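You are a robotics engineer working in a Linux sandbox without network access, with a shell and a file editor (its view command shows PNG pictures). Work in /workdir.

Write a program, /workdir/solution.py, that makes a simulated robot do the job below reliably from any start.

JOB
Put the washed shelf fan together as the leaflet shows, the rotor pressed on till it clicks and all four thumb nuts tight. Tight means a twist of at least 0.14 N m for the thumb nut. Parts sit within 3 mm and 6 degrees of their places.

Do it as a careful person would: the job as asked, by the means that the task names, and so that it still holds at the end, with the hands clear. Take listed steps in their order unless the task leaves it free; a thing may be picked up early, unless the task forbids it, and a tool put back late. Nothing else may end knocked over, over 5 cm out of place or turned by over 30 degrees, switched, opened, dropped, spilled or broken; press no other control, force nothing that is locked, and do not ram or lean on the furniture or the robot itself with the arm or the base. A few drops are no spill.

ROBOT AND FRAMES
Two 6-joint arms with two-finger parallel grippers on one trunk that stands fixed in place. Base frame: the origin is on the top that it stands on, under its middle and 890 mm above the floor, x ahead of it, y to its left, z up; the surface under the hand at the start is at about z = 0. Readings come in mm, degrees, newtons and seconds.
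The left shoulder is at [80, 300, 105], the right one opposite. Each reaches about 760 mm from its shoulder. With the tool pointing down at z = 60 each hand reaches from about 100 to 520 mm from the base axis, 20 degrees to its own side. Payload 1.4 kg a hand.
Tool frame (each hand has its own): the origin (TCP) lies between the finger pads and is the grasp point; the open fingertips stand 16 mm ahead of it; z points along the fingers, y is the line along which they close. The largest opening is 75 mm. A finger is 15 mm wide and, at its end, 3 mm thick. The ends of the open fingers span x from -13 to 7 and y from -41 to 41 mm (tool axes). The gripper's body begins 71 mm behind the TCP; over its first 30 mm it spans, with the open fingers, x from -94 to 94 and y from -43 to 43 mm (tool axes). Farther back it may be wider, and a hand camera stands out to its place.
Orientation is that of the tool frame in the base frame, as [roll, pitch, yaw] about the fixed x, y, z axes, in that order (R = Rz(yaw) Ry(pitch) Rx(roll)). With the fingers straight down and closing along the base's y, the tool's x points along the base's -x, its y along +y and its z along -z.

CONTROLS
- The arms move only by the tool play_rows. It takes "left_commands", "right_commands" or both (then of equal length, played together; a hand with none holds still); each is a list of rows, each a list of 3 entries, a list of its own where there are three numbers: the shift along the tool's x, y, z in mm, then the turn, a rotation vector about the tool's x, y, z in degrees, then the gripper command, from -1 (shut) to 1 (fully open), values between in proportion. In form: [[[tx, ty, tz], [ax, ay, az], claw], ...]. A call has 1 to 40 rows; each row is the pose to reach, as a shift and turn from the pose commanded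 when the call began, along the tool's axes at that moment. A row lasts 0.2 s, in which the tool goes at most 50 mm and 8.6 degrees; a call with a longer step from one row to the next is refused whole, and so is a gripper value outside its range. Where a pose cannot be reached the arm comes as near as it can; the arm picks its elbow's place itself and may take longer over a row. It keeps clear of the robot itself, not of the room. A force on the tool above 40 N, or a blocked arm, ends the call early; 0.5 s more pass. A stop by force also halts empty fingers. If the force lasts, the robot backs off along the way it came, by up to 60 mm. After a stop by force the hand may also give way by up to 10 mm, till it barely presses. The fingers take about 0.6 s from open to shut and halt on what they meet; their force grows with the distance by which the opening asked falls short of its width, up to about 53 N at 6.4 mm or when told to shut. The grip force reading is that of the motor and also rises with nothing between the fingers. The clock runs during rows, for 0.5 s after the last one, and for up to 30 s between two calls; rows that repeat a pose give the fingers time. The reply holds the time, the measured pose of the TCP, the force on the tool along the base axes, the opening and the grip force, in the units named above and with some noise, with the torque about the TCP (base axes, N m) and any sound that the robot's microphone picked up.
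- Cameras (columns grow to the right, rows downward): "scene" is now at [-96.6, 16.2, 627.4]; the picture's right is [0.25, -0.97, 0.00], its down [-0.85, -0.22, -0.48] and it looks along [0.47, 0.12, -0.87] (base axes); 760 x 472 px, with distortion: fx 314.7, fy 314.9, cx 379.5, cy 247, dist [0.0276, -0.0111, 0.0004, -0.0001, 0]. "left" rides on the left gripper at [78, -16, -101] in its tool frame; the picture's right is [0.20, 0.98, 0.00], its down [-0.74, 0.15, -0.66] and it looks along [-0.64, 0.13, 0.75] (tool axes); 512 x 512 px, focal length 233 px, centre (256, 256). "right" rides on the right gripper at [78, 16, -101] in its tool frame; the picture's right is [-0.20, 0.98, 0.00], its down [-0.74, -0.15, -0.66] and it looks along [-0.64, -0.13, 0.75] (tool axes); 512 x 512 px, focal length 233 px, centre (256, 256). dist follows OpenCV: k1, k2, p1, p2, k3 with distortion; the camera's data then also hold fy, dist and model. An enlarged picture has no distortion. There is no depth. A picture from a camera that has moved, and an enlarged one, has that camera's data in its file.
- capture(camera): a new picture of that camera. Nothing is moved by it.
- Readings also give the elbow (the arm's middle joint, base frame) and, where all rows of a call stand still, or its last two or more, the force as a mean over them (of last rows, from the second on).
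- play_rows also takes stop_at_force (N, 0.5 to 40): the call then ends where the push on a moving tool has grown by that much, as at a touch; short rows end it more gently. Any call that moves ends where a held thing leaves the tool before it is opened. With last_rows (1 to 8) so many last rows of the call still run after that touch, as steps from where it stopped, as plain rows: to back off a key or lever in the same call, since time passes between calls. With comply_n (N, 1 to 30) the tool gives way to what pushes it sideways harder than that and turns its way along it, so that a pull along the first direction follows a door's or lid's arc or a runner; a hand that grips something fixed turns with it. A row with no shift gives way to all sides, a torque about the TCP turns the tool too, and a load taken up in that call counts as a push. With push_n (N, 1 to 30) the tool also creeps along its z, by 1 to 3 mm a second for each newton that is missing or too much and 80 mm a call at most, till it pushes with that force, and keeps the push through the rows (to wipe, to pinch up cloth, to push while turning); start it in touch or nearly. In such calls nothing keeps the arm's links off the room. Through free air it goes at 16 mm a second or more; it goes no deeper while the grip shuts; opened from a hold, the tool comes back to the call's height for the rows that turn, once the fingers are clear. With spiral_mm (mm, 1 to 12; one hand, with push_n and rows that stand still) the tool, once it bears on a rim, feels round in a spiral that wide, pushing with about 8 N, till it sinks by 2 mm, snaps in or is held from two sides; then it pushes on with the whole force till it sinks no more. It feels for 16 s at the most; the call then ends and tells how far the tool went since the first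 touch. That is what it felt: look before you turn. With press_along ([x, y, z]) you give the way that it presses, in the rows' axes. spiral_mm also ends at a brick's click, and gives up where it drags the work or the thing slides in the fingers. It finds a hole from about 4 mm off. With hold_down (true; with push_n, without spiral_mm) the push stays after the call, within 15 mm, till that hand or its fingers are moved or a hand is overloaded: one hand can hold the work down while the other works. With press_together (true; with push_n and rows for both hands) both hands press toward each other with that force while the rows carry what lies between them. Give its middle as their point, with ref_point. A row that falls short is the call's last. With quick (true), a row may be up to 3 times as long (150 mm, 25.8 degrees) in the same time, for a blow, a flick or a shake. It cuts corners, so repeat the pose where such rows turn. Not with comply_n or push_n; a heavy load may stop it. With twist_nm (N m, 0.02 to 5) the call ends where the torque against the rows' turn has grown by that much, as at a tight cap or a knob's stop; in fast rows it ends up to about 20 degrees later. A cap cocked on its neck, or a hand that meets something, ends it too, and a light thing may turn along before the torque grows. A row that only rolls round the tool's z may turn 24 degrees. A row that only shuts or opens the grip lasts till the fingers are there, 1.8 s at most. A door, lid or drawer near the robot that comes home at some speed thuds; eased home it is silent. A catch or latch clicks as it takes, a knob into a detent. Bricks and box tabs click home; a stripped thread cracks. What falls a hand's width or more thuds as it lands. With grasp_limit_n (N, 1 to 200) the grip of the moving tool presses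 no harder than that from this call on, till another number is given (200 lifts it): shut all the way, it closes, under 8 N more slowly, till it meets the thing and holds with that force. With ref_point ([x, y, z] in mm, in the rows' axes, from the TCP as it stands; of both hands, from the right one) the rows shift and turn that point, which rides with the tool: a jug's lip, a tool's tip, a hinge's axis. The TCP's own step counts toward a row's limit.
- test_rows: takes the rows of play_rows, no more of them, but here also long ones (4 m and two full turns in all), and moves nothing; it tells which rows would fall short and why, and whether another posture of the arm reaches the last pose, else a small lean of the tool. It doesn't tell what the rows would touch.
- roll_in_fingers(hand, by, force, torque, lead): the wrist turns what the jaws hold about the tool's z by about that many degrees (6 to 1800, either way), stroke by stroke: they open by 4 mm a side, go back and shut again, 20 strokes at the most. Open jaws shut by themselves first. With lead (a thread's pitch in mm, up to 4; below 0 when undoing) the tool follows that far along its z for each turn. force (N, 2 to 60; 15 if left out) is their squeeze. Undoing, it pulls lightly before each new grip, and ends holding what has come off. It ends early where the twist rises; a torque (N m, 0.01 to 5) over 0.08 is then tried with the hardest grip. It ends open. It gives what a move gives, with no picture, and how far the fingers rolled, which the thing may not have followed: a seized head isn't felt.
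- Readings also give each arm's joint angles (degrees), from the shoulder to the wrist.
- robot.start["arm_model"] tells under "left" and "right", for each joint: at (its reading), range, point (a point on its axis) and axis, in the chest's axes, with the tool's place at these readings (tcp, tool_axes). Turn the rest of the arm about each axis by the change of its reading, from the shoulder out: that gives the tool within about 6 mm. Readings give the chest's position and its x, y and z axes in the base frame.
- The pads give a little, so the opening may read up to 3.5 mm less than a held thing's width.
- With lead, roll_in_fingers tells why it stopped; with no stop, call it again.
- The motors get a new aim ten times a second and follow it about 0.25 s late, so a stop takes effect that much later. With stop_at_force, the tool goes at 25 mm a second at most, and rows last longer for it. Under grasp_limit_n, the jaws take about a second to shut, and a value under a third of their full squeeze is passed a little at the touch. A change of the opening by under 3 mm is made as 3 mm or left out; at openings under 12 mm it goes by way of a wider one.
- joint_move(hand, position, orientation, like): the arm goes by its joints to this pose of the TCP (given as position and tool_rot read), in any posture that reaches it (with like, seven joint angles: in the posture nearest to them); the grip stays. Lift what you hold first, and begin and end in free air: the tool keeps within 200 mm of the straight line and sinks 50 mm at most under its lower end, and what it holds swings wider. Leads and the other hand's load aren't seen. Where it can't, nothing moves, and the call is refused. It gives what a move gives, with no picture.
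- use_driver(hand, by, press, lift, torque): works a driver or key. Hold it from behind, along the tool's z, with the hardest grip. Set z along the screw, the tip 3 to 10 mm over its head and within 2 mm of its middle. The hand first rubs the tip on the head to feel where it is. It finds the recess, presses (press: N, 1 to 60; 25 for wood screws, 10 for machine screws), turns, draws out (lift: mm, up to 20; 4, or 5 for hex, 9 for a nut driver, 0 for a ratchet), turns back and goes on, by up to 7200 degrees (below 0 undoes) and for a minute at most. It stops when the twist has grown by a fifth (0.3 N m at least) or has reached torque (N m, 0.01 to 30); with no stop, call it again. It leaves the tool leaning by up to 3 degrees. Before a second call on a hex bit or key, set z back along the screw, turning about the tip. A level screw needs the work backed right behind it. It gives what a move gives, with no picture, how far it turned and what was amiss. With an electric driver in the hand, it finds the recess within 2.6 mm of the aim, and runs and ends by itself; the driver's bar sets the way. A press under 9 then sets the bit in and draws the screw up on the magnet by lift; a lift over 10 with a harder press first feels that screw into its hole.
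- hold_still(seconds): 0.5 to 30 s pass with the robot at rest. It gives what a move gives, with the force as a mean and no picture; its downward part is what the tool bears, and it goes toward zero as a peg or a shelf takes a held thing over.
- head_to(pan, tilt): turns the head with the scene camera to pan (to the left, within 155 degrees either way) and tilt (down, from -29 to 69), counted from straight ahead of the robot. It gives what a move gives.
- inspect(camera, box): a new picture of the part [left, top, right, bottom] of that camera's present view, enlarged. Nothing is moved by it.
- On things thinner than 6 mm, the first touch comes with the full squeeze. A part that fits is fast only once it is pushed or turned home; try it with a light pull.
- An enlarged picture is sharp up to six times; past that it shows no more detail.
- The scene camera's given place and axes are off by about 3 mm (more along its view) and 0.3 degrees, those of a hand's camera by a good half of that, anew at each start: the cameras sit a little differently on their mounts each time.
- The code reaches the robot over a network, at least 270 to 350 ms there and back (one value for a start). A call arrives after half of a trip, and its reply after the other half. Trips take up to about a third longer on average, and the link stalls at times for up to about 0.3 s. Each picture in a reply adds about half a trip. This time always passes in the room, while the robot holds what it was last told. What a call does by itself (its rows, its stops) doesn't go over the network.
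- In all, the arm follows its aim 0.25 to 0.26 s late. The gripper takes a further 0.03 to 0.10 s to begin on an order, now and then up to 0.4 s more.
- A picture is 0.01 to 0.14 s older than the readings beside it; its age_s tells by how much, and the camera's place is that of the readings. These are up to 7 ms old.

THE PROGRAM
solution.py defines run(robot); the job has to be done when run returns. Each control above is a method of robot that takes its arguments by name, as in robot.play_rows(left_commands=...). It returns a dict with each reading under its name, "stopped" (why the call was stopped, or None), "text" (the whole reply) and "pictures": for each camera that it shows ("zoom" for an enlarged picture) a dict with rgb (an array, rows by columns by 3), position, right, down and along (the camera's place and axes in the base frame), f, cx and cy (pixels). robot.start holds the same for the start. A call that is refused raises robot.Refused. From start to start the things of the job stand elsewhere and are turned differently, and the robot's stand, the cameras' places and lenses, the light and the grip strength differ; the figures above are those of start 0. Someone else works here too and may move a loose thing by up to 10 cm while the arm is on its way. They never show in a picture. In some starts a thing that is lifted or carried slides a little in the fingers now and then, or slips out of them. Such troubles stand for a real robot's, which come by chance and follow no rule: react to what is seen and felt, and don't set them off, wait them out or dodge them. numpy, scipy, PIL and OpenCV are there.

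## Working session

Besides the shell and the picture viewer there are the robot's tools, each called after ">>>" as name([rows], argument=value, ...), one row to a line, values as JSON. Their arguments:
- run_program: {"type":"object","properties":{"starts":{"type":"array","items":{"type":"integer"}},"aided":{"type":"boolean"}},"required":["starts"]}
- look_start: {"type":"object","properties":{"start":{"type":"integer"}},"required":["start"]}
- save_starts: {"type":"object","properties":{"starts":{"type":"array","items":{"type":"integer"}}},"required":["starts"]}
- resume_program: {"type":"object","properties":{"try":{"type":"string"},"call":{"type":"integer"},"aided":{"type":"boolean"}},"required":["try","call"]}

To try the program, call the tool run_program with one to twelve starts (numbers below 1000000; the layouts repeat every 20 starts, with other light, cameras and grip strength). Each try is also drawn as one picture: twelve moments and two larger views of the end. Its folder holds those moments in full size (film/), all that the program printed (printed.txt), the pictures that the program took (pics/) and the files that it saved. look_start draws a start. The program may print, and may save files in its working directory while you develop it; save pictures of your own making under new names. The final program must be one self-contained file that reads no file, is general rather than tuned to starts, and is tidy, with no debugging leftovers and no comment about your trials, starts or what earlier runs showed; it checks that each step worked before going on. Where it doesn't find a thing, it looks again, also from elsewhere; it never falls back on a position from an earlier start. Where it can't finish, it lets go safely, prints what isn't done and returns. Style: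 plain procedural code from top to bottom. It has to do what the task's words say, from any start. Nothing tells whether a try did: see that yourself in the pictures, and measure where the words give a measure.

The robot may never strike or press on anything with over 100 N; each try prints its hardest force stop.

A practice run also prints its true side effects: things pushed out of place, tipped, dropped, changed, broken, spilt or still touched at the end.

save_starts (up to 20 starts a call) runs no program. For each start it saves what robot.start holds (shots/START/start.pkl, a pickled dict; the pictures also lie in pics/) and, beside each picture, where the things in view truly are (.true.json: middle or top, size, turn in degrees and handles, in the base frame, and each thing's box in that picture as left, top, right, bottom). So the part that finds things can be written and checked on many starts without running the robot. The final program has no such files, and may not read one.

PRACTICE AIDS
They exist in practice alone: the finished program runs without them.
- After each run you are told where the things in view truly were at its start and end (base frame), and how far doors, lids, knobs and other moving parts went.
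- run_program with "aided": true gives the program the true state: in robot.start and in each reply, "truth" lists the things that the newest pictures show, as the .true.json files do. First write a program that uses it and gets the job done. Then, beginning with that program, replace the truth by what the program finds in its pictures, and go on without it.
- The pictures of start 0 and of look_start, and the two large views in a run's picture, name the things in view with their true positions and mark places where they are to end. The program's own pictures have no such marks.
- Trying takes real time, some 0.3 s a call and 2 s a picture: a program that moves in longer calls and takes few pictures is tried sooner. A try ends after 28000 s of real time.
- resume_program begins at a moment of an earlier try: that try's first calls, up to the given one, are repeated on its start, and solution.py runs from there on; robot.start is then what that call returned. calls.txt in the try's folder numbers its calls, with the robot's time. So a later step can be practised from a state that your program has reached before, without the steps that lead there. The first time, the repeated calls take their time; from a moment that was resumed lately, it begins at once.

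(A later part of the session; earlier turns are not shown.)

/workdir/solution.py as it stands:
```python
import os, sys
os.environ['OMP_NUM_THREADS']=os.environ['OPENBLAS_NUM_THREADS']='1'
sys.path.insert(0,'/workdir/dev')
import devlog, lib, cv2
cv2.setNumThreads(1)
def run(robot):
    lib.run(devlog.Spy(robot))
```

```bash
cd /workdir/dev; sed -n 1230,1640p final.py
```

```text
                for guesses in resting_poses(job, near, kind, point)]
        if accept(job, near, kind, *max(fits, key=lambda item: item[1])):
            return True
    return False


def fit_leaning(view, kind, pose, radius, covers):
    """The best fit for a part whose tilt is only roughly known."""
    best = pose, 0.0
    for by in (12, 8, 4):
        found = locate(view, [(kind, HERE)], wobbled(best[0], by), radius, GRAIN[kind], covers, (6, 6, 6, 4, 4, 4), 10)
        best = max(best, found, key=lambda item: item[1])
    return best


def find_fallen(job, close_up, kind):
    """Look for a large part that leans against the fan, or lies on top of it."""
    ways = [(125, 12, 12), (110, 20, 24), (95, 35, 38), (85, 45, 54), (25, 60, 12), (0, 30, 20)]
    guesses = [job.housing @ frame(polar(away, side, z), rot(polar(tilt, side + 90)) @ rot(Z * yaw))
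               for (away, z, tilt), side, yaw in product(ways, range(0, 360, 30), YAWS[kind][::len(YAWS[kind]) // 5])]
    view = close_up(bounds("housing", job.housing, 90))
    pose, share = locate(view, [(kind, HERE)], guesses, 40, GRAIN[kind], fan_covers(job), (6, 6, 6, 5, 5, 5), 12)
    if share > 0.35:
        view = close_up(bounds(kind, pose, 20))
        accept(job, view, kind, *fit_leaning(view, kind, pose, 15, fan_covers(job)))


def find_housing(job, view, close_up):
    """The housing stands level in its nest, in the middle of the board."""
    targets = fan_shapes(job.done)
    for point in likely_places(view, rough_shapes(targets), np.array([330, 0, BOARD_TOP]), (-12, 0, 12))[:2]:
        near = close_up(bounds("housing", frame(point), 10))
        pose, share = locate(near, targets, turned(frame(point), range(-18, 19, 6)), 18, slack=(5, 5, 3, 0.3, 0.3, 3))
        if share > 0.42:
            job.housing = frame(along_sight(near, pose[:3, 3], BOARD_TOP), rot(Z * heading(pose[:3, 0])))
            return


def outlooks(job):
    """Pictures of the work place, each with a function that enlarges a part of it: first from the
    head, turned several ways, then from the hands."""
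    for arm in job.arms:
        park(arm)
    for pan in (0, 25, -25):
        job.robot.head_to(pan=pan, tilt=58)
        lens = make_view(job.robot.capture(camera="scene")["pictures"]["scene"])

        def close_up(points):
            return make_view(job.robot.inspect(camera="scene", box=zoom_box(lens, points, 1 / 6))["pictures"]["zoom"])

        for middle in (0, -250, 250) if pan == 0 else (pan * 10,):
            yield close_up([[x, middle + side * y, 0] for x, y in ((90, 330), (560, 400)) for side in (-1, 1)]), close_up
    for arm in job.arms if job.housing is not None else ():
        side = np.sign(arm.points[0][1])
        for x, y in ((40, 40), (-130, 40), (0, 220), (-130, 220)):
            place = apply(job.housing, [x, side * y, 170])
            travel(job, arm, frame(place, down(heading(place - arm.points[0]))))
            yield look(arm, bounds("housing", frame(place * [1, 1, 0]), 400)), lambda points: look(arm, points)


def survey(job, kinds):
    """Look for the housing and for the parts of these kinds, as far as their places aren't known."""
    for view, close_up in outlooks(job):
        if job.housing is None:
            find_housing(job, view, close_up)
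            if job.housing is None:
                continue
            find_leaflet(job, view)
        for kind in kinds:
            if missing(job, kind) and kind == "nut":
                find_nuts(job, view, close_up)
            elif missing(job, kind) and not find_part(job, view, close_up, kind) and kind in job.handled:
                find_fallen(job, close_up, kind)
        if not any(missing(job, kind) for kind in kinds):
            break
    if job.housing is None:
        raise Mishap("the fan's housing is not to be seen")


# ---------------------------------------------------------------- taking and fitting a part

TIGHT = 0.14


def get_bearings(job, arm):
    """An arm's first sight of the fan, from high enough for its readings to be well off."""
    toward = unit((job.housing[:3, 3] - arm.points[0]) * [1, 1, 0])
    for back, height, lean in ((10, 125, 15), (50, 150, 5), (0, 110, 25)):
        if not arm.anchored:
            travel(job, arm, frame(job.housing[:3, 3] + Z * height - toward * back, down(heading(toward), lean)))
            arm.anchored = anchor(job, arm, 40)
    if not arm.anchored:
        raise Mishap(f"the {arm.hand} hand's camera doesn't find the fan")


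def forget(job, part):
    job.loose = [other for other in job.loose if other is not part]


def see_part(job, arm, part, radius):
    """Measure a lying part's pose with the hand's camera; of a nut, also which way it lies."""
    kind = part.kind
    view = look(arm, bounds(kind, part.pose, radius))
    covers = own_covers(arm) + fan_covers(job)
    if kind == "nut":
        pose, share = measure_nut(view, apply(part.pose, NUT_MIDDLE), radius, covers)
    elif angle(part.pose[:3, 2], Z) > 18:
        pose, share = fit_leaning(view, kind, part.pose, radius, covers)
    else:
        guesses = turned(part.pose, (0, -4, 4) if radius > 10 else [0])
        pose, share = locate(view, [(kind, HERE)], guesses, radius, GRAIN[kind], covers, (5, 5, 5, 3, 3, 3), 3 * len(guesses) + 1)
    if share < 0.53:
        forget(job, part)
        arm.poor_views.append(view["pose"][:3, 3])
        raise Mishap(f"the {kind} isn't where it was")
    part.pose = pose


def check_held(arm):
    part = arm.held
    by_ends = abs(part.in_hand[1, 2]) > 0.7
    if abs(arm.width - (14 if by_ends else GRIP_WIDTH[part.kind])) > 2.2 or not see_held(arm):
        raise Mishap(f"the {part.kind} isn't properly in the fingers")


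def take(job, arm, part, grasp):
    """Pick the part up by this grasp. False if it turns out to lie so that the grasp has to be chosen anew."""
    kind, planned = part.kind, part.pose
    up = Z if kind == "nut" else planned[:3, 2]
    set_claw(arm, OPENING[kind])
    travel(job, arm, shifted(planned @ grasp, up * 40))
    for radius, height, within in ((24, 17, 1.5), (7, 0, 1.0)):
        see_part(job, arm, part, radius)
        change = untwist(inv(planned) @ part.pose)
        if np.linalg.norm(change[:3]) > 20 or np.linalg.norm(change[3:]) > 12:
            part.pose = at_rest(job, kind, part.pose)
            lift(arm, 20)
            return False
        settle(arm, shifted(part.pose @ grasp, up * height), within, 3)
    grip(arm, 0)
    forget(job, part)
    job.handled.add(kind)
    part.in_hand = inv(tool(arm)) @ part.pose
    part.pose = at_rest(job, kind, part.pose)
    arm.held = part
    lift(arm, 25)
    check_held(arm)
    return True


def let_go(arm, kind):
    grip(arm, OPENING[kind])
    arm.held = None
    lift(arm, 20)


def put_down(job, arm, stand):
    """Set the held part down with the tool in this pose, by touch."""
    part = arm.held
    travel(job, arm, shifted(stand, Z * 16))
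    touch_down(arm, stand, range(-4, 21, 4))
    part.pose = at_rest(job, part.kind, tool(arm) @ part.in_hand)
    job.loose.append(part)
    let_go(arm, part.kind)


def above_gate(job, seat, gate, by):
    return shifted(seat, Z * (job.housing[2, 3] + gate + by - seat[2, 3]))


def sight_seat(job, arm, kind, seat, grasp):
    """Bring the hand to where it holds a part over its seat, and correct the arm by the sight of the fan there."""
    goal = above_gate(job, seat, GATES[kind][0], 12) @ grasp
    travel(job, arm, shifted(goal, Z * 10))
    seen = anchor(job, arm, 28) or anchor(job, arm, 40)
    if seen:
        move(arm, goal)
    if not (seen and anchor(job, arm, 10)):
        raise Mishap("the hand's camera doesn't find the fan")


def held_height(job, arm):
    return (tool(arm) @ arm.held.in_hand)[2, 3] - job.housing[2, 3]


def feel_through(job, arm, seat, gate, radius):
    """Let the held part down past a narrow place; where it catches, raise it and try a little to each side."""
    over = above_gate(job, seat, gate, 3) @ inv(arm.held.in_hand)
    settle(arm, over, 0.8, 5)
    aside = np.zeros(3)
    for turn in range(7):
        top = shifted(over, aside)
        up = straight(arm, tool(arm), shifted(tool(arm), Z * (top[2, 3] - tool(arm)[2, 3])), true_joints(arm), 3) * (turn > 0)
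        follow(arm, up + straight(arm, top, shifted(top, -Z * 10), true_joints(arm), 2.5), free=False)
        off = (tool(arm) @ arm.held.in_hand)[:3, 3] - seat[:3, 3]
        if held_height(job, arm) < gate - 3.2:
            return np.hypot(*off[:2]) < 5.5
        first = heading(-off) if turn == 0 else first
        aside = polar(radius, first + (0, 60, -60, 120, -120, 180, 0)[turn])
    return False


def comes_to_rest(job, arm, seat):
    """Lower the held part till it is borne; a nut goes as far as its thread begins. Returns whether
    that is at the right height."""
    part = arm.held
    rest = shifted(seat, Z * (5.5 if part.kind == "nut" else 0))
    move(arm, shifted(rest, Z * 1.5) @ inv(part.in_hand), 4, free=False)
    touch_down(arm, rest @ inv(part.in_hand), (3, 7))
    return abs((tool(arm) @ part.in_hand)[2, 3] - rest[2, 3]) < 4.2


def fit_held(job, arm, seat):
    """Bring the held part onto its seat and let go of it. A large part hides the fan from the hand's camera."""
    part = arm.held
    kind = part.kind
    if kind != "nut":
        travel(job, arm, above_gate(job, seat, GATES[kind][0], 22) @ inv(part.in_hand))
    for radius in (1.8, 3.2, 2.2):
        if kind == "nut":
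            sight_seat(job, arm, kind, seat, inv(part.in_hand))
        check_held(arm)
        if np.isinf(pose_costs(job, arm, [shifted(seat, Z * 4) @ inv(part.in_hand)], OPENING[kind], 5)[0]):
            raise Mishap(f"the {kind} has slid too far in the fingers")
        if all(feel_through(job, arm, seat, gate, radius) for gate in GATES[kind]) and comes_to_rest(job, arm, seat):
            return let_go(arm, kind)
        ease_off(arm)
        lift(arm, GATES[kind][0] + 14 - held_height(job, arm))
    raise Mishap(f"the {kind} won't go on")


def set_part(job, kind, spot):
    """Bring a part of this kind to its seat, by way of other places where that is needed."""
    for _ in range(7):
        if missing(job, kind):
            survey(job, [kind])
        if not any(part.kind == kind for part in job.loose):
            raise Mishap(f"the {kind} is not to be seen")
        plan = plan_move(job, kind, spot)
        arm = plan.arm
        get_bearings(job, arm)
        if plan.stand is None and kind != "nut":
            set_claw(arm, OPENING[kind])
            sight_seat(job, arm, kind, plan.seat, plan.grasp)
        if not take(job, arm, plan.part, plan.grasp):
            continue
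        if plan.stand is None:
            return fit_held(job, arm, plan.seat)
        put_down(job, arm, plan.stand)
    raise Mishap(f"the {kind} can't be brought into a good position")


def seen_height(job, arm, kind, spot):
    """How high a part sits on the fan, as the hand's camera sees it; None if it isn't there or sits askew."""
    place = frame(spot + Z * (SEAT[kind] + (3 if kind == "nut" else 0)))
    if not anchor(job, arm, 25, [(kind, place)]):
        return None
    view = look(arm, bounds(kind, job.housing @ place, 8))
    guesses = turned(job.housing @ place, YAWS[kind] if kind == "rotor" else [0])
    pose, share = locate(view, [(kind, HERE)], guesses, 6, GRAIN[kind], own_covers(arm) + fan_covers(job), (2,) * 6)
    inside = NUT_MIDDLE if kind == "nut" else Z * 5
    eye, middle = apply(inv(job.housing), [view["pose"][:3, 3], apply(pose, inside)]) - spot
    ray = middle - eye
    nearest = eye - ray * (eye[:2] @ ray[:2]) / (ray[:2] @ ray[:2])
    if share < 0.5 or np.hypot(*nearest[:2]) > 3 or angle(pose[:3, 2], Z) > 6:
        return None
    return middle[2] - inside[2]


def check_seat(job, kind, spot):
    """Go above the part's seat and look. If the part sits there, returns the arm and its poses for work on it."""
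    arm, poses = plan_work(job, kind, spot)
    get_bearings(job, arm)
    set_claw(arm, OPENING["nut"])
    travel(job, arm, shifted(poses[0], Z * (45 if kind == "rotor" else 32)))
    height = seen_height(job, arm, kind, spot)
    seated = height is not None and -3.5 < height - SEAT[kind] < (11 if kind == "nut" else 3.5)
    return (arm, poses) if seated else None


def clicked(job):
    return any(sound in arm.heard for arm in job.arms for sound in ("snap", "click"))


def press_rotor(job, arm, poses):
    """Press on the hub with the fingertips, harder and harder till it clicks."""
    pose, = poses
    set_claw(arm, 18)
    settle(arm, shifted(pose, Z * 7), 1.5, 3)
    for depth in range(0, 100, 7):
        if clicked(job) or arm.force[2] > 33:
            break
        sink(arm, pose, depth, 7)
    move(arm, shifted(pose, Z * 15))
    if not clicked(job):
        raise Mishap("the rotor hasn't clicked")


def twist_nut(arm, path):
    """Take hold of the nut and turn it along path. Returns whether the turn was cut short because
    the fingers slid round it; their limited grip keeps the twist from harming the thread."""
    slid = False
    try:
        follow(arm, path, False, 0, grasp_limit_n=55, quick=True)
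    except Mishap as stop:
        slid = "held thing" in str(stop)
        if not slid:
            raise
    if abs(arm.width - GRIP_WIDTH["nut"]) > 2.5:
        raise Mishap("the nut isn't between the fingers")
    return slid


def tighten_nut(job, arm, poses, spot):
    """Spin the nut down stroke by stroke, till two strokes in a row end with well over the twist needed.
    Where the nut may resist, the strokes are short, so that the fingers don't roll off it."""
    settle(arm, poses[0], 1.5, 2)
    drift, twists, resists = np.zeros(3), [0], True
    for _ in range(30):
        path = solve(arm, [shifted(pose, drift * k / (len(poses) - 1)) for k, pose in enumerate(poses)])[0]
        slid = twist_nut(arm, path[:9:2] if resists else path[::4])
        twists = [twists[-1], arm.torque[2]]
        reached = np.abs(path[:, 5] - true_joints(arm)[5]).argmin()
        if min(twists) > TIGHT + 0.03 and np.mean(twists) > TIGHT + 0.08:
            break
        if not (resists or slid):
            drift += 0.7 * (tool(arm) - forward(arm, path[-1]))[:3, 3] * [1, 1, 0]
        resists = slid or twists[-1] > TIGHT + 0.03
        follow(arm, list(path[reached::-4]) + [path[0]], opening=OPENING["nut"], quick=True)
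    else:
        raise Mishap("the nut doesn't get tight")
    grip(arm, OPENING["nut"])
    lift(arm, 30)
    height = seen_height(job, arm, "nut", spot)
    if height is None or height > SEAT["nut"] + 3.8:
        raise Mishap("the nut isn't down on the guard")


# ---------------------------------------------------------------- the job


def free_hands(job):
    """Put down what a hand still holds, and draw the fingers up from whatever they stand around."""
    for arm in job.arms:
        if arm.parked:
            continue
        ease_off(arm)
        if arm.held and arm.width > 1.5:
            put_down(job, arm, plan_put_back(job, arm))
            continue
        arm.held = None
        if arm.claw == -1:
            grip(arm, arm.width + 14)
        lift(arm, 20)


def do_step(job, kind, spot, attempt):
    """Fit one part. Later attempts begin by seeing how things stand; one of them measures all anew."""
    if attempt > 0:
        free_hands(job)
    if attempt == 3:
        job.housing = None
        for arm in job.arms:
            arm.anchored = False
    if job.housing is None:
        survey(job, [other for other in ("filter", "rotor", "guard", "nut") if other not in job.handled])
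    work = check_seat(job, kind, spot) if attempt > 0 else None
    if work is None:
        set_part(job, kind, spot)
        work = check_seat(job, kind, spot)
    if work is None:
        raise Mishap(f"the {kind} doesn't sit in its place")
    if kind == "rotor":
        press_rotor(job, *work)
    if kind == "nut":
        tighten_nut(job, *work, spot)
    job.loose = [part for part in job.loose if part.kind != kind or kind == "nut"]
    job.done.append((kind, frame(spot + Z * SEAT[kind])))


def run(robot):
    job = SimpleNamespace(robot=robot, arms=[make_arm(robot, hand) for hand in ("left", "right")],
                          housing=None, leaflet_y=0, loose=[], handled=set(), done=[])
    for arm in job.arms:
        find_mount(arm)
    steps = [(kind, np.zeros(3)) for kind in ("rotor", "filter", "guard")] + [("nut", studs()[k]) for k in (0, 3, 1, 2)]
    for kind, spot in steps:
        for attempt in range(7):
            try:
                do_step(job, kind, spot, attempt)
                break
            except (Mishap, robot.Refused) as trouble:
                print(f"Trouble with the {kind}: {trouble}.")
        else:
            break
    for ending in (lambda: free_hands(job), lambda: park(job.arms[0]), lambda: park(job.arms[1])):
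        try:
            ending()
        except (Mishap, robot.Refused) as trouble:
            print(f"Trouble in clearing the hands: {trouble}.")
    left = [kind for kind, _ in steps[len(job.done):]]
    print("Not done: " + ", ".join(left) + "." if left else "The fan is put together.")
```

```bash
cd /workdir/dev; sed -n 60,112p ../runs/030_start128/log.txt
```

```text
  53   86.7    press 0 [ 0.2 -0.5 -2.2  0.2  0.2  0. ] [ 0.1 -1.   3.3] 
  54   88.3    press 7 [ 0.3 -0.2 -1.8  0.1 -0.3  0.1] [ 1.8 -2.2  7.6] 
  55   89.9    press 14 [ 0.4 -0.3 -1.7  0.1 -0.5 -0. ] [ 2.9 -2.4 11.7] 
  56   91.5    press 21 [ 0.6 -0.3 -1.2  0.1 -1.   0. ] [ 2.9 -3.3 13.6] 
  57   93.2    press 28 [ 0.8 -0.6 -0.6  0.1 -1.3  0. ] [ 3.  -2.9 18.2] 
  58   94.8    [play_rows] None ['heard: snap']
  58   94.8    press 35 [ 0.5 -0.6  0.5  0.1 -2.   0. ] [ 1.6 -1.1 19.2] heard: snap
  59   96.2 DONE rotor
CKPT 1 call 59
  59   96.2 PLAN filter left 0.4 [ 132.3 -115.7   11.8] direct
  61   99.5       fit 30 hou 0.75 [ 0.4  0.8 -1.8 -0.1  0.2  0.1]
  61   99.5    anchor left [ 0.4  0.8 -1.8 -0.1  0.2  0.1] bias [ 1.  -2.6  3.6 -3.9  0.8  1.7]
  63  101.7       fit 31 hou 0.73 [-0.6 -0.1 -0.1  0.1  0.1 -0. ]
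  63  101.7    anchor left [-0.6 -0.1 -0.1  0.1  0.1 -0. ] bias [ 1.  -2.7  3.7 -4.1  0.8  1.7]
  65  105.7       fit 32 fil 0.88 [ 3.9 -2.5  7.7 -0.6  0.7  4.3]
  66  108.4       settle [0.5 0.5 0.6] [ 0.2 -0.   0.1]
  67  108.4       fit 33 fil 0.92 [-0.1  0.1 -0.2 -0.   0.1  0.1]
  68  110.4       settle [ 1.2 -0.6  2.1] [-0.5  0.   0.1]
  69  111.6       settle [1.3 0.1 1.2] [ 0.  -0.   0.1]
  70  112.8       settle [ 0.7 -1.   0.6] [-0.3  0.   0. ]
  70  112.8    grasp error [-0.8  1.  -0.4 -0.  -0.3 -0.1]
  73  116.2       fit 34 fil 0.93 [ 0.1 -0.4  0.   1.1  0.6 -0.4]
  73  116.2    held 3.0 [ 2.3  0.2  0.   1.1 -0.6  0. ]
  75  120.4       fit 35 fil 0.86 [-1.1 -0.9 -0.3 -0.4 -0.2  0.1]
  76  122.4       settle [ 0.2  0.9 -0.7] [ 0.3 -0.   0.1]
  77  123.6       settle [-0.8  0.7 -0.6] [-0.   0.2 -0.1]
  78  124.8       settle [-0.2  0.6 -0.7] [ 0.1  0.1 -0. ]
  79  126.8    gate 64 [0. 0.] [ 1.3 -1.4] 64.2 [ 0.9 -3.   6. ]
  80  129.1    gate 64 [-1.3  1.3] [-0.5 -0.9] 64.0 [ 4.  -3.5  7.5]
  81  131.5    gate 64 [-1.7 -0.4] [-1.5 -2. ] 63.8 [ 2.5 -1.8  6.8]
  82  133.9    gate 64 [0.5 1.7] [1.2 0.5] 63.9 [ 1.1 -3.7  6.7]
  83  136.3    gate 64 [-0.5 -1.7] [ 1.1 -3.1] 64.0 [ 3.5 -2.8  7.7]
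  84  138.8    gate 64 [1.7 0.4] [ 1.5 -1.9] 64.0 [ 1.7 -3.2  6.4]
  85  141.2    gate 64 [ 1.3 -1.3] [ 0.9 -1.5] 64.0 [ 1.2 -2.1  6.4]
  88  144.0       fit 36 fil 0.86 [-1.  -1.1  0.1 -0.4 -0.2  0.1]
  89  145.8       settle [ 0.7 -0.8  2. ] [-0.3 -0.1 -0.1]
  90  147.0       settle [ 0.5 -0.6  0.5] [-0.1 -0.   0.3]
  91  149.0    gate 64 [0. 0.] [ 0.4 -0.1] 63.9 [ 2.8 -3.6  6.2]
  92  151.4    gate 64 [-3.1  0.9] [-2.4 -0.8] 63.8 [ 3.4 -3.1  8.1]
  93  153.8    gate 64 [-2.3 -2.2] [-2.6 -2.8] 63.9 [ 1.  -2.3  7.2]
  94  156.2    gate 64 [-0.8  3.1] [-0.3  2.6] 63.5 [ 1.8 -3.3  6.4]
  95  158.7    gate 64 [ 0.8 -3.1] [ 0.3 -2.4] 63.8 [0.2 0.3 5.9]
  96  161.1    gate 64 [2.3 2.2] [1.8 0.9] 63.9 [ 1.9 -3.6  7.6]
  97  163.5    gate 64 [ 3.1 -0.9] [ 3.7 -1.4] 64.1 [ 2.  -3.7  6. ]
 100  166.3       fit 37 fil 0.85 [-1.  -1.2  0.1 -0.1 -0.4 -0. ]
 101  168.3       settle [-0.3 -2.1  1.1] [-0.1 -0.  -0. ]
 102  169.5       settle [ 0.  -0.1  0.7] [-0.1  0.  -0.4]
 103  171.5    gate 64 [0. 0.] [ 0.8 -0.3] 64.0 [ 1.7 -2.5  6.3]
 104  173.9    gate 64 [-2.1  0.7] [-2.1  0.7] 58.1 [0.6 0.3 0.3]
 106  177.4       touch 3 3.2 [ 1.4 -1.9  4.6]
 107  178.6    rests [ 1.   1.   0.5  0.2 -0.2  0.1]
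 111  185.0       fit 38 fil+hou 0.64 [ 1.4 -0.3  1.   0.  -0.3  0.2]
 111  185.0    anchor left [ 1.4 -0.3  1.   0.  -0.3  0.2] bias [ 0.9 -2.7  3.9 -4.1  0.6  1.5]
```

```bash
cd /workdir/dev; cp final.py ../solution.py; cp final.py old/final_031.py; python -c "import ast;ast.parse(open('/workdir/solution.py').read())"; grep -n "open(\|dbg\|pickle\|truth" ../solution.py
```

```text
(no output)
```

>>> run_program(starts=[140,141,142,143,144,145,146,147,148,149,150,151])

```text
start 140: the program ran to its end; ended at 918 s after 407 calls; force stops 0; side effects: none; picture: runs/031_start140/film.png
truly, at the start (base frame, mm): dust filter middle [212.0, -210.0, 18.0], turned -86.0 degrees; wire guard middle [143.0, -23.0, 19.0], turned 101.0 degrees; seven-vane rotor middle [167.0, 161.0, 27.0], turned 45.0 degrees; thumb nut middle [319.0, 150.0, 20.0], turned -132.0 degrees; thumb nut middle [443.0, 216.0, 20.0], turned -31.0 degrees; thumb nut middle [377.0, 29.0, 20.0], turned -171.0 degrees; thumb nut middle [417.0, 109.0, 20.0], turned -126.0 degrees; fan leaflet middle [547.0, -100.0, 133.0], turned -90.0 degrees; misting bottle trigger middle [219.0, 458.0, 184.0], turned to -0.0 degrees (shut 0.0, open 20.0); misting bottle middle [189.0, 463.0, 114.0], turned 170.0 degrees; fan housing middle [290.0, -30.0, 44.0], turned -90.0 degrees; fan work board middle [290.0, -30.0, 12.0], turned -90.0 degrees
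truly, at the end (base frame, mm): dust filter middle [290.0, -30.0, 55.0], turned -1.0 degrees; wire guard middle [290.0, -31.0, 69.0], turned 89.0 degrees; thumb nut middle [237.0, -82.0, 71.0], turned 139.0 degrees; thumb nut middle [343.0, 22.0, 71.0], turned -114.0 degrees; thumb nut middle [342.0, -83.0, 71.0], turned 179.0 degrees; thumb nut middle [238.0, 23.0, 71.0], turned 176.0 degrees; misting bottle trigger middle [219.0, 458.0, 184.0], turned to -0.0 degrees (shut 0.0, open 20.0); misting bottle middle [189.0, 463.0, 114.0], turned 170.0 degrees; fan leaflet middle [549.0, -101.0, 133.0], turned -90.0 degrees
truly, parts that move: misting bottle trigger turns from 0 (shut) to 20 (open) degrees: -0 at the start, -0 to -0 on the way, -0 at the end
Trouble with the filter: the filter isn't where it was.
Trouble with the nut: the nut isn't between the fingers.
The fan is put together.

start 141: the program ran to its end; ended at 892 s after 398 calls; force stops 0; side effects: none; picture: runs/031_start141/film.png
truly, at the start (base frame, mm): dust filter middle [219.0, -383.0, 18.0], turned 34.0 degrees; wire guard middle [422.0, -310.0, 20.0], turned -95.0 degrees; seven-vane rotor middle [325.0, 138.0, 25.0], turned -172.0 degrees; thumb nut middle [493.0, 85.0, 20.0], turned 104.0 degrees; thumb nut middle [196.0, -77.0, 20.0], turned -117.0 degrees; thumb nut middle [164.0, 9.0, 10.0], turned -90.0 degrees; thumb nut middle [464.0, -36.0, 20.0], turned -81.0 degrees; misting bottle trigger middle [269.0, 358.0, 184.0], turned to -0.0 degrees (shut 0.0, open 20.0); misting bottle middle [239.0, 363.0, 114.0], turned 170.0 degrees; fan housing middle [340.0, -130.0, 44.0], turned -90.0 degrees; fan work board middle [340.0, -130.0, 12.0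], turned -90.0 degrees; fan leaflet middle [597.0, -200.0, 133.0], turned -90.0 degrees
truly, at the end (base frame, mm): dust filter middle [340.0, -130.0, 55.0], turned -1.0 degrees; wire guard middle [340.0, -131.0, 69.0], turned -91.0 degrees; seven-vane rotor middle [340.0, -130.0, 32.0], turned 146.0 degrees; thumb nut middle [288.0, -77.0, 71.0], turned 16.0 degrees; thumb nut middle [287.0, -182.0, 71.0], turned 161.0 degrees; thumb nut middle [392.0, -183.0, 71.0], turned 33.0 degrees; thumb nut middle [393.0, -78.0, 71.0], turned -136.0 degrees; misting bottle trigger middle [269.0, 358.0, 184.0], turned to -0.0 degrees (shut 0.0, open 20.0); misting bottle middle [239.0, 363.0, 114.0], turned 170.0 degrees; fan housing middle [340.0, -130.0, 44.0], turned -91.0 degrees; fan leaflet middle [597.0, -200.0, 133.0], turned -90.0 degrees; fan work board middle [340.0, -130.0, 12.0], turned -90.0 degrees
truly, parts that move: misting bottle trigger turns from 0 (shut) to 20 (open) degrees: -0 at the start, -0 to -0 on the way, -0 at the end
Trouble with the rotor: the rotor isn't where it was.
The fan is put together.

start 142: the program ran to its end; ended at 932 s after 396 calls; force stops 0; side effects: none; picture: runs/031_start142/film.png
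truly, at the start (base frame, mm): dust filter middle [224.0, -198.0, 18.0], turned 145.0 degrees; wire guard middle [422.0, -210.0, 20.0], turned -95.0 degrees; seven-vane rotor middle [294.0, 224.0, 27.0], turned 148.0 degrees; thumb nut middle [533.0, 180.0, 8.0], turned 46.0 degrees; thumb nut middle [206.0, 69.0, 20.0], turned 142.0 degrees; thumb nut middle [420.0, 260.0, 8.0], turned -15.0 degrees; thumb nut middle [397.0, 160.0, 20.0], turned -45.0 degrees; misting bottle middle [239.0, 463.0, 114.0], turned 170.0 degrees; fan leaflet middle [597.0, -100.0, 133.0], turned -90.0 degrees; fan housing middle [340.0, -30.0, 44.0], turned -90.0 degrees; fan work board middle [340.0, -30.0, 12.0], turned -90.0 degrees
truly, at the end (base frame, mm): dust filter middle [340.0, -31.0, 55.0], turned 89.0 degrees; wire guard middle [341.0, -31.0, 69.0], turned -91.0 degrees; seven-vane rotor middle [340.0, -30.0, 32.0], turned 117.0 degrees; thumb nut middle [288.0, 23.0, 71.0], turned -56.0 degrees; thumb nut middle [287.0, -82.0, 71.0], turned 58.0 degrees; thumb nut middle [392.0, -83.0, 71.0], turned -131.0 degrees; thumb nut middle [393.0, 22.0, 71.0], turned -130.0 degrees; misting bottle trigger middle [269.0, 458.0, 184.0], turned to -0.0 degrees (shut 0.0, open 20.0); misting bottle middle [239.0, 463.0, 114.0], turned 170.0 degrees; fan housing middle [340.0, -30.0, 44.0], turned -91.0 degrees
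truly, parts that move: misting bottle trigger turns from 0 (shut) to 20 (open) degrees: -0 at the start, -0 to -0 on the way, -0 at the end
The fan is put together.

start 143: the program ran to its end; ended at 889 s after 421 calls; force stops 0; side effects: none; picture: runs/031_start143/film.png
truly, at the start (base frame, mm): dust filter middle [174.0, -146.0, 17.0], turned -93.0 degrees; wire guard middle [415.0, -150.0, 20.0], turned 95.0 degrees; seven-vane rotor middle [184.0, 78.0, 27.0], turned -84.0 degrees; thumb nut middle [444.0, 57.0, 20.0], turned 176.0 degrees; thumb nut middle [194.0, 198.0, 20.0], turned -169.0 degrees; thumb nut middle [352.0, 278.0, 20.0], turned 5.0 degrees; thumb nut middle [292.0, 303.0, 20.0], turned -85.0 degrees; fan housing middle [340.0, 70.0, 44.0], turned -90.0 degrees; fan work board middle [340.0, 70.0, 12.0], turned -90.0 degrees; misting bottle trigger middle [269.0, 558.0, 184.0], turned to -0.0 degrees (shut 0.0, open 20.0); misting bottle middle [239.0, 563.0, 114.0], turned 170.0 degrees; fan leaflet middle [597.0, 0.0, 133.0], turned -90.0 degrees
truly, at the end (base frame, mm): dust filter middle [340.0, 69.0, 55.0], turned -1.0 degrees; wire guard middle [340.0, 69.0, 69.0], turned 89.0 degrees; thumb nut middle [288.0, 123.0, 71.0], turned 135.0 degrees; thumb nut middle [392.0, 17.0, 71.0], turned -139.0 degrees; thumb nut middle [393.0, 122.0, 71.0], turned 18.0 degrees; thumb nut middle [287.0, 18.0, 71.0], turned 132.0 degrees; misting bottle trigger middle [269.0, 558.0, 184.0], turned to -0.0 degrees (shut 0.0, open 20.0); misting bottle middle [239.0, 563.0, 114.0], turned 170.0 degrees; fan housing middle [340.0, 70.0, 44.0], turned -91.0 degrees; fan work board middle [340.0, 70.0, 12.0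], turned -90.0 degrees
truly, parts that move: misting bottle trigger turns from 0 (shut) to 20 (open) degrees: -0 at the start, -0 to -0 on the way, -0 at the end
Trouble with the guard: stopped in row 14 (right hand): the held thing left the tool; the commanded pose is now the measured one.
Trouble with the nut: the nut isn't where it was.
The fan is put together.

start 144: the program ran to its end; ended at 807 s after 345 calls; force stops 0; side effects: none; picture: runs/031_start144/film.png
truly, at the start (base frame, mm): dust filter middle [194.0, -132.0, 18.0], turned -27.0 degrees; wire guard middle [422.0, -110.0, 20.0], turned -95.0 degrees; seven-vane rotor middle [171.0, 186.0, 25.0], turned -78.0 degrees; thumb nut middle [359.0, 188.0, 20.0], turned 78.0 degrees; thumb nut middle [203.0, 70.0, 20.0], turned 154.0 degrees; thumb nut middle [408.0, 189.0, 20.0], turned 16.0 degrees; thumb nut middle [457.0, 119.0, 20.0], turned -32.0 degrees; fan housing middle [340.0, 70.0, 44.0], turned -90.0 degrees; fan work board middle [340.0, 70.0, 12.0], turned -90.0 degrees; misting bottle trigger middle [269.0, 558.0, 184.0], turned to -0.0 degrees (shut 0.0, open 20.0); misting bottle middle [239.0, 563.0, 114.0], turned 170.0 degrees; fan leaflet middle [597.0, 0.0, 133.0], turned -90.0 degrees
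truly, at the end (base frame, mm): dust filter middle [340.0, 70.0, 55.0], turned 89.0 degrees; wire guard middle [340.0, 70.0, 69.0], turned -91.0 degrees; thumb nut middle [393.0, 122.0, 71.0], turned 15.0 degrees; thumb nut middle [288.0, 123.0, 71.0], turned 127.0 degrees; thumb nut middle [287.0, 18.0, 71.0], turned -67.0 degrees; thumb nut middle [392.0, 17.0, 71.0], turned -105.0 degrees; misting bottle trigger middle [269.0, 558.0, 184.0], turned to -0.0 degrees (shut 0.0, open 20.0); misting bottle middle [239.0, 563.0, 114.0], turned 170.0 degrees; fan housing middle [340.0, 70.0, 44.0], turned -91.0 degrees; fan work board middle [340.0, 70.0, 12.0], turned -90.0 degrees
truly, parts that move: misting bottle trigger turns from 0 (shut) to 20 (open) degrees: -0 at the start, -0 to -0 on the way, -0 at the end
The fan is put together.

start 145: the program ran to its end; ended at 849 s after 378 calls; force stops 0; side effects: none; picture: runs/031_start145/film.png
truly, at the start (base frame, mm): dust filter middle [187.0, -233.0, 18.0], turned -7.0 degrees; wire guard middle [391.0, -260.0, 20.0], turned 169.0 degrees; seven-vane rotor middle [191.0, 109.0, 27.0], turned 123.0 degrees; thumb nut middle [450.0, 174.0, 20.0], turned -148.0 degrees; thumb nut middle [400.0, 227.0, 20.0], turned 93.0 degrees; thumb nut middle [241.0, -12.0, 20.0], turned 74.0 degrees; thumb nut middle [450.0, 1.0, 20.0], turned 154.0 degrees; misting bottle middle [239.0, 463.0, 114.0], turned 170.0 degrees; fan leaflet middle [597.0, -100.0, 133.0], turned -90.0 degrees; fan housing middle [340.0, -30.0, 44.0], turned -90.0 degrees; fan work board middle [340.0, -30.0, 12.0], turned -90.0 degrees
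truly, at the end (base frame, mm): dust filter middle [340.0, -30.0, 55.0], turned -91.0 degrees; wire guard middle [341.0, -30.0, 69.0], turned 179.0 degrees; thumb nut middle [288.0, 23.0, 71.0], turned 118.0 degrees; thumb nut middle [393.0, 22.0, 71.0], turned 5.0 degrees; thumb nut middle [287.0, -82.0, 71.0], turned -73.0 degrees; thumb nut middle [392.0, -83.0, 71.0], turned 67.0 degrees; misting bottle trigger middle [269.0, 458.0, 184.0], turned to -0.0 degrees (shut 0.0, open 20.0); misting bottle middle [239.0, 463.0, 114.0], turned 170.0 degrees
truly, parts that move: misting bottle trigger turns from 0 (shut) to 20 (open) degrees: -0 at the start, -0 to -0 on the way, -0 at the end
The fan is put together.

start 146: the program ran to its end; ended at 836 s after 377 calls; force stops 0; side effects: none; picture: runs/031_start146/film.png
truly, at the start (base frame, mm): dust filter middle [246.0, -230.0, 18.0], turned -52.0 degrees; wire guard middle [416.0, -175.0, 20.0], turned 178.0 degrees; seven-vane rotor middle [191.0, 165.0, 27.0], turned -110.0 degrees; thumb nut middle [222.0, -49.0, 20.0], turned 31.0 degrees; thumb nut middle [563.0, 154.0, 10.0], turned -15.0 degrees; thumb nut middle [254.0, 49.0, 20.0], turned -174.0 degrees; thumb nut middle [371.0, 85.0, 20.0], turned 75.0 degrees; misting bottle middle [239.0, 463.0, 114.0], turned 170.0 degrees; fan leaflet middle [597.0, -100.0, 133.0], turned -90.0 degrees; fan housing middle [340.0, -30.0, 44.0], turned -90.0 degrees; fan work board middle [340.0, -30.0, 12.0], turned -90.0 degrees
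truly, at the end (base frame, mm): dust filter middle [340.0, -30.0, 55.0], turned -1.0 degrees; wire guard middle [341.0, -30.0, 69.0], turned 179.0 degrees; thumb nut middle [287.0, -82.0, 71.0], turned -72.0 degrees; thumb nut middle [392.0, -83.0, 71.0], turned 134.0 degrees; thumb nut middle [288.0, 23.0, 71.0], turned 75.0 degrees; thumb nut middle [393.0, 22.0, 71.0], turned 3.0 degrees; misting bottle trigger middle [269.0, 458.0, 184.0], turned to -0.0 degrees (shut 0.0, open 20.0); misting bottle middle [239.0, 463.0, 114.0], turned 170.0 degrees
truly, parts that move: misting bottle trigger turns from 0 (shut) to 20 (open) degrees: -0 at the start, -0 to -0 on the way, -0 at the end
The fan is put together.

start 147: the program ran to its end; ended at 872 s after 384 calls; force stops 0; side effects: none; picture: runs/031_start147/film.png
truly, at the start (base frame, mm): dust filter middle [213.0, -200.0, 18.0], turned 108.0 degrees; wire guard middle [382.0, -244.0, 20.0], turned 105.0 degrees; seven-vane rotor middle [283.0, 196.0, 27.0], turned 97.0 degrees; thumb nut middle [194.0, 157.0, 20.0], turned -5.0 degrees; thumb nut middle [254.0, 0.0, 20.0], turned 59.0 degrees; thumb nut middle [472.0, -81.0, 20.0], turned -23.0 degrees; thumb nut middle [429.0, 150.0, 20.0], turned 152.0 degrees; misting bottle middle [239.0, 463.0, 114.0], turned 170.0 degrees; fan leaflet middle [597.0, -100.0, 133.0], turned -90.0 degrees; fan housing middle [340.0, -30.0, 44.0], turned -90.0 degrees; fan work board middle [340.0, -30.0, 12.0], turned -90.0 degrees
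truly, at the end (base frame, mm): dust filter middle [340.0, -31.0, 55.0], turned 89.0 degrees; wire guard middle [340.0, -31.0, 69.0], turned 179.0 degrees; seven-vane rotor middle [340.0, -30.0, 32.0], turned 80.0 degrees; thumb nut middle [288.0, 23.0, 71.0], turned -107.0 degrees; thumb nut middle [392.0, -83.0, 71.0], turned -9.0 degrees; thumb nut middle [393.0, 22.0, 71.0], turned -58.0 degrees; thumb nut middle [287.0, -82.0, 71.0], turned 49.0 degrees; misting bottle trigger middle [269.0, 458.0, 184.0], turned to -0.0 degrees (shut 0.0, open 20.0); misting bottle middle [239.0, 463.0, 114.0], turned 170.0 degrees
truly, parts that move: misting bottle trigger turns from 0 (shut) to 20 (open) degrees: -0 at the start, -0 to -0 on the way, -0 at the end
Trouble with the guard: the guard isn't where it was.
The fan is put together.

start 148: the program ran to its end; ended at 899 s after 399 calls; force stops 0; side effects: none; picture: runs/031_start148/film.png
truly, at the start (base frame, mm): dust filter middle [128.0, -119.0, 17.0], turned -16.0 degrees; wire guard middle [372.0, -160.0, 20.0], turned -95.0 degrees; seven-vane rotor middle [154.0, 67.0, 27.0], turned -80.0 degrees; thumb nut middle [180.0, 206.0, 20.0], turned 125.0 degrees; thumb nut middle [396.0, 237.0, 20.0], turned 16.0 degrees; thumb nut middle [423.0, 42.0, 20.0], turned 169.0 degrees; thumb nut middle [264.0, 218.0, 20.0], turned 177.0 degrees; misting bottle trigger middle [219.0, 508.0, 184.0], turned to -0.0 degrees (shut 0.0, open 20.0); fan leaflet middle [547.0, -50.0, 133.0], turned -90.0 degrees; fan housing middle [290.0, 20.0, 44.0], turned -90.0 degrees; misting bottle middle [189.0, 513.0, 114.0], turned 170.0 degrees; fan work board middle [290.0, 20.0, 12.0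], turned -90.0 degrees
truly, at the end (base frame, mm): dust filter middle [290.0, 19.0, 55.0], turned -1.0 degrees; wire guard middle [289.0, 19.0, 69.0], turned -91.0 degrees; thumb nut middle [342.0, -33.0, 71.0], turned 8.0 degrees; thumb nut middle [237.0, -32.0, 71.0], turned -85.0 degrees; thumb nut middle [238.0, 73.0, 71.0], turned 124.0 degrees; thumb nut middle [343.0, 72.0, 71.0], turned 95.0 degrees; misting bottle trigger middle [219.0, 508.0, 184.0], turned to -0.0 degrees (shut 0.0, open 20.0); misting bottle middle [189.0, 513.0, 114.0], turned 170.0 degrees
truly, parts that move: misting bottle trigger turns from 0 (shut) to 20 (open) degrees: -0 at the start, -0 to -0 on the way, -0 at the end
The fan is put together.

start 149: the program ran to its end; ended at 789 s after 344 calls; force stops 0; side effects: none; picture: runs/031_start149/film.png
truly, at the start (base frame, mm): dust filter middle [204.0, -109.0, 18.0], turned 119.0 degrees; wire guard middle [383.0, -140.0, 20.0], turned -23.0 degrees; seven-vane rotor middle [204.0, 141.0, 27.0], turned -101.0 degrees; thumb nut middle [376.0, 187.0, 20.0], turned -109.0 degrees; thumb nut middle [457.0, 9.0, 20.0], turned -167.0 degrees; thumb nut middle [382.0, 305.0, 20.0], turned -47.0 degrees; thumb nut middle [297.0, 263.0, 20.0], turned 39.0 degrees; fan housing middle [340.0, 70.0, 44.0], turned -90.0 degrees; fan work board middle [340.0, 70.0, 12.0], turned -90.0 degrees; misting bottle trigger middle [269.0, 558.0, 184.0], turned to -0.0 degrees (shut 0.0, open 20.0); misting bottle middle [239.0, 563.0, 114.0], turned 170.0 degrees; fan leaflet middle [597.0, 0.0, 133.0], turned -90.0 degrees
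truly, at the end (base frame, mm): dust filter middle [340.0, 69.0, 55.0], turned 179.0 degrees; wire guard middle [340.0, 69.0, 69.0], turned -1.0 degrees; thumb nut middle [393.0, 122.0, 71.0], turned 179.0 degrees; thumb nut middle [392.0, 17.0, 71.0], turned 152.0 degrees; thumb nut middle [287.0, 18.0, 71.0], turned -149.0 degrees; thumb nut middle [288.0, 123.0, 71.0], turned -52.0 degrees; misting bottle trigger middle [269.0, 558.0, 184.0], turned to -0.0 degrees (shut 0.0, open 20.0); misting bottle middle [239.0, 563.0, 114.0], turned 170.0 degrees; fan housing middle [340.0, 70.0, 44.0], turned -91.0 degrees
truly, parts that move: misting bottle trigger turns from 0 (shut) to 20 (open) degrees: -0 at the start, -0 to -0 on the way, -0 at the end
The fan is put together.

start 150: the program ran to its end; ended at 796 s after 361 calls; force stops 0; side effects: none; picture: runs/031_start150/film.png
truly, at the start (base frame, mm): dust filter middle [244.0, -247.0, 18.0], turned -147.0 degrees; wire guard middle [422.0, -210.0, 20.0], turned -95.0 degrees; seven-vane rotor middle [173.0, 134.0, 26.0], turned 151.0 degrees; thumb nut middle [298.0, 90.0, 20.0], turned 169.0 degrees; thumb nut middle [478.0, 227.0, 20.0], turned -175.0 degrees; thumb nut middle [246.0, -66.0, 20.0], turned -120.0 degrees; thumb nut middle [376.0, 70.0, 20.0], turned 12.0 degrees; misting bottle middle [239.0, 463.0, 114.0], turned 170.0 degrees; fan leaflet middle [597.0, -100.0, 133.0], turned -90.0 degrees; fan housing middle [340.0, -30.0, 44.0], turned -90.0 degrees; fan work board middle [340.0, -30.0, 12.0], turned -90.0 degrees
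truly, at the end (base frame, mm): dust filter middle [340.0, -30.0, 55.0], turned -91.0 degrees; wire guard middle [341.0, -31.0, 69.0], turned -91.0 degrees; thumb nut middle [287.0, -82.0, 71.0], turned 101.0 degrees; thumb nut middle [393.0, 22.0, 71.0], turned 98.0 degrees; thumb nut middle [392.0, -83.0, 71.0], turned -175.0 degrees; thumb nut middle [288.0, 23.0, 71.0], turned -152.0 degrees; misting bottle trigger middle [269.0, 458.0, 184.0], turned to -0.0 degrees (shut 0.0, open 20.0); misting bottle middle [239.0, 463.0, 114.0], turned 170.0 degrees
truly, parts that move: misting bottle trigger turns from 0 (shut) to 20 (open) degrees: -0 at the start, -0 to -0 on the way, -0 at the end
The fan is put together.

start 151: the program ran to its end; ended at 866 s after 387 calls; force stops 0; side effects: none; picture: runs/031_start151/film.png
truly, at the start (base frame, mm): dust filter middle [181.0, -125.0, 18.0], turned 5.0 degrees; wire guard middle [344.0, -124.0, 20.0], turned 162.0 degrees; seven-vane rotor middle [301.0, 266.0, 27.0], turned 21.0 degrees; thumb nut middle [148.0, 0.0, 8.0], turned -9.0 degrees; thumb nut middle [190.0, 136.0, 20.0], turned 64.0 degrees; thumb nut middle [247.0, 171.0, 20.0], turned 21.0 degrees; thumb nut middle [447.0, 322.0, 20.0], turned 91.0 degrees; fan housing middle [340.0, 70.0, 44.0], turned -90.0 degrees; fan work board middle [340.0, 70.0, 12.0], turned -90.0 degrees; misting bottle trigger middle [269.0, 558.0, 184.0], turned to -0.0 degrees (shut 0.0, open 20.0); misting bottle middle [239.0, 563.0, 114.0], turned 170.0 degrees; fan leaflet middle [597.0, 0.0, 133.0], turned -90.0 degrees
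truly, at the end (base frame, mm): dust filter middle [339.0, 69.0, 55.0], turned 89.0 degrees; wire guard middle [339.0, 69.0, 69.0], turned 179.0 degrees; seven-vane rotor middle [340.0, 70.0, 32.0], turned -22.0 degrees; thumb nut middle [392.0, 17.0, 71.0], turned 59.0 degrees; thumb nut middle [288.0, 123.0, 71.0], turned 15.0 degrees; thumb nut middle [393.0, 122.0, 71.0], turned -71.0 degrees; thumb nut middle [287.0, 18.0, 71.0], turned -14.0 degrees; misting bottle trigger middle [269.0, 558.0, 184.0], turned to -0.0 degrees (shut 0.0, open 20.0); misting bottle middle [239.0, 563.0, 114.0], turned 170.0 degrees; fan housing middle [340.0, 70.0, 44.0], turned -91.0 degrees
truly, parts that move: misting bottle trigger turns from 0 (shut) to 20 (open) degrees: -0 at the start, -0 to -0 on the way, -0 at the end
The fan is put together.
```

View /workdir/runs/031_start140/film.png

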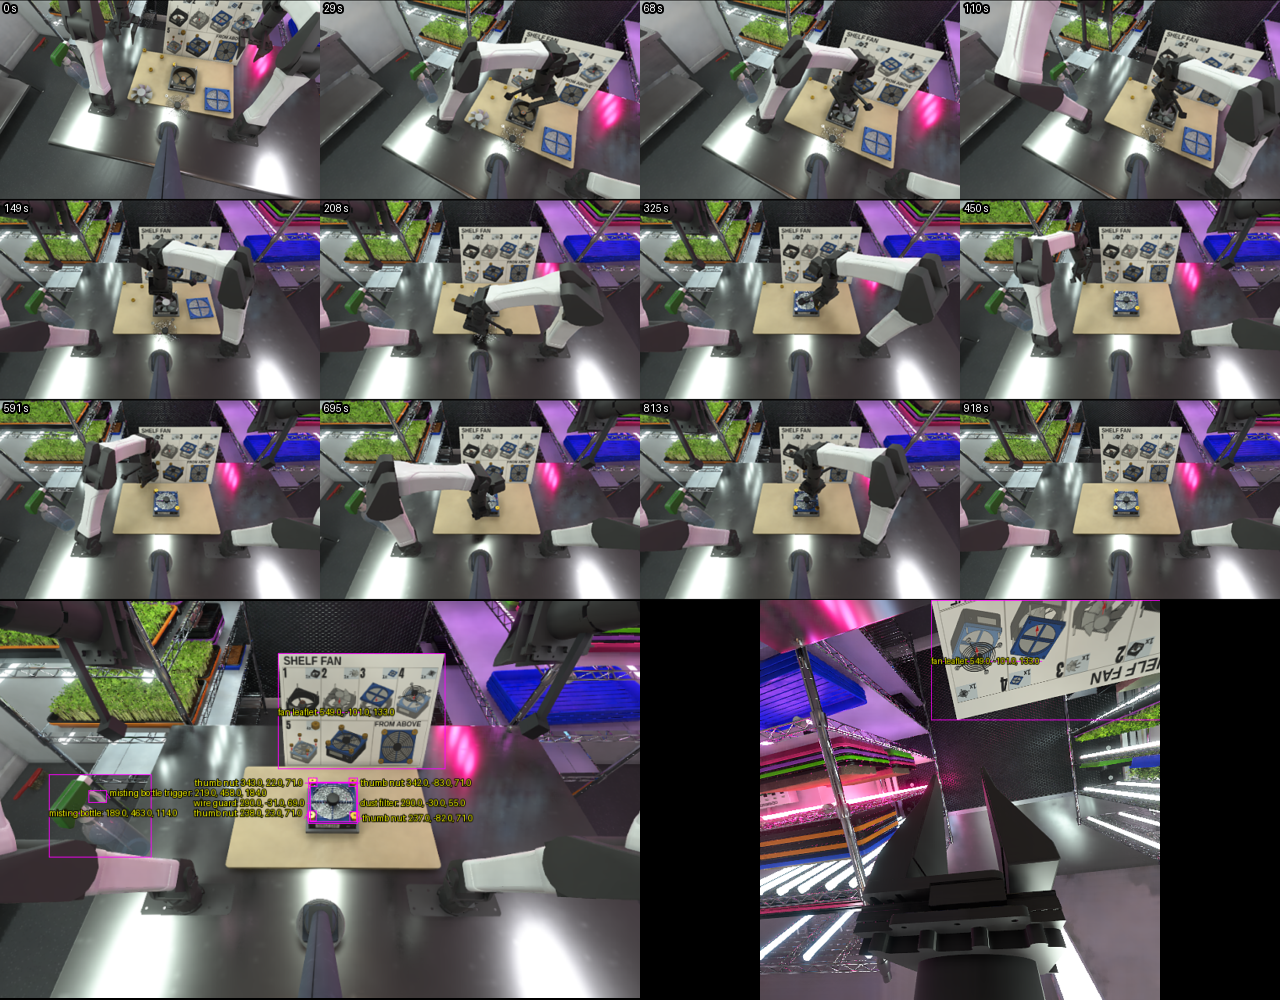

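```bash
cd /workdir/runs/031_start140; ls; ls pics | wc -l; head -5 calls.txt | cut -c1-300; cat printed.txt
```

```text
calls.txt
film
film.png
pics
printed.txt
solution.py
190
1 3.4 s play_rows
2 6.7 s play_rows
3 8.2 s head_to
4 8.5 s capture
5 9.1 s inspect
Trouble with the filter: the filter isn't where it was.
Trouble with the nut: the nut isn't between the fingers.
The fan is put together.
```

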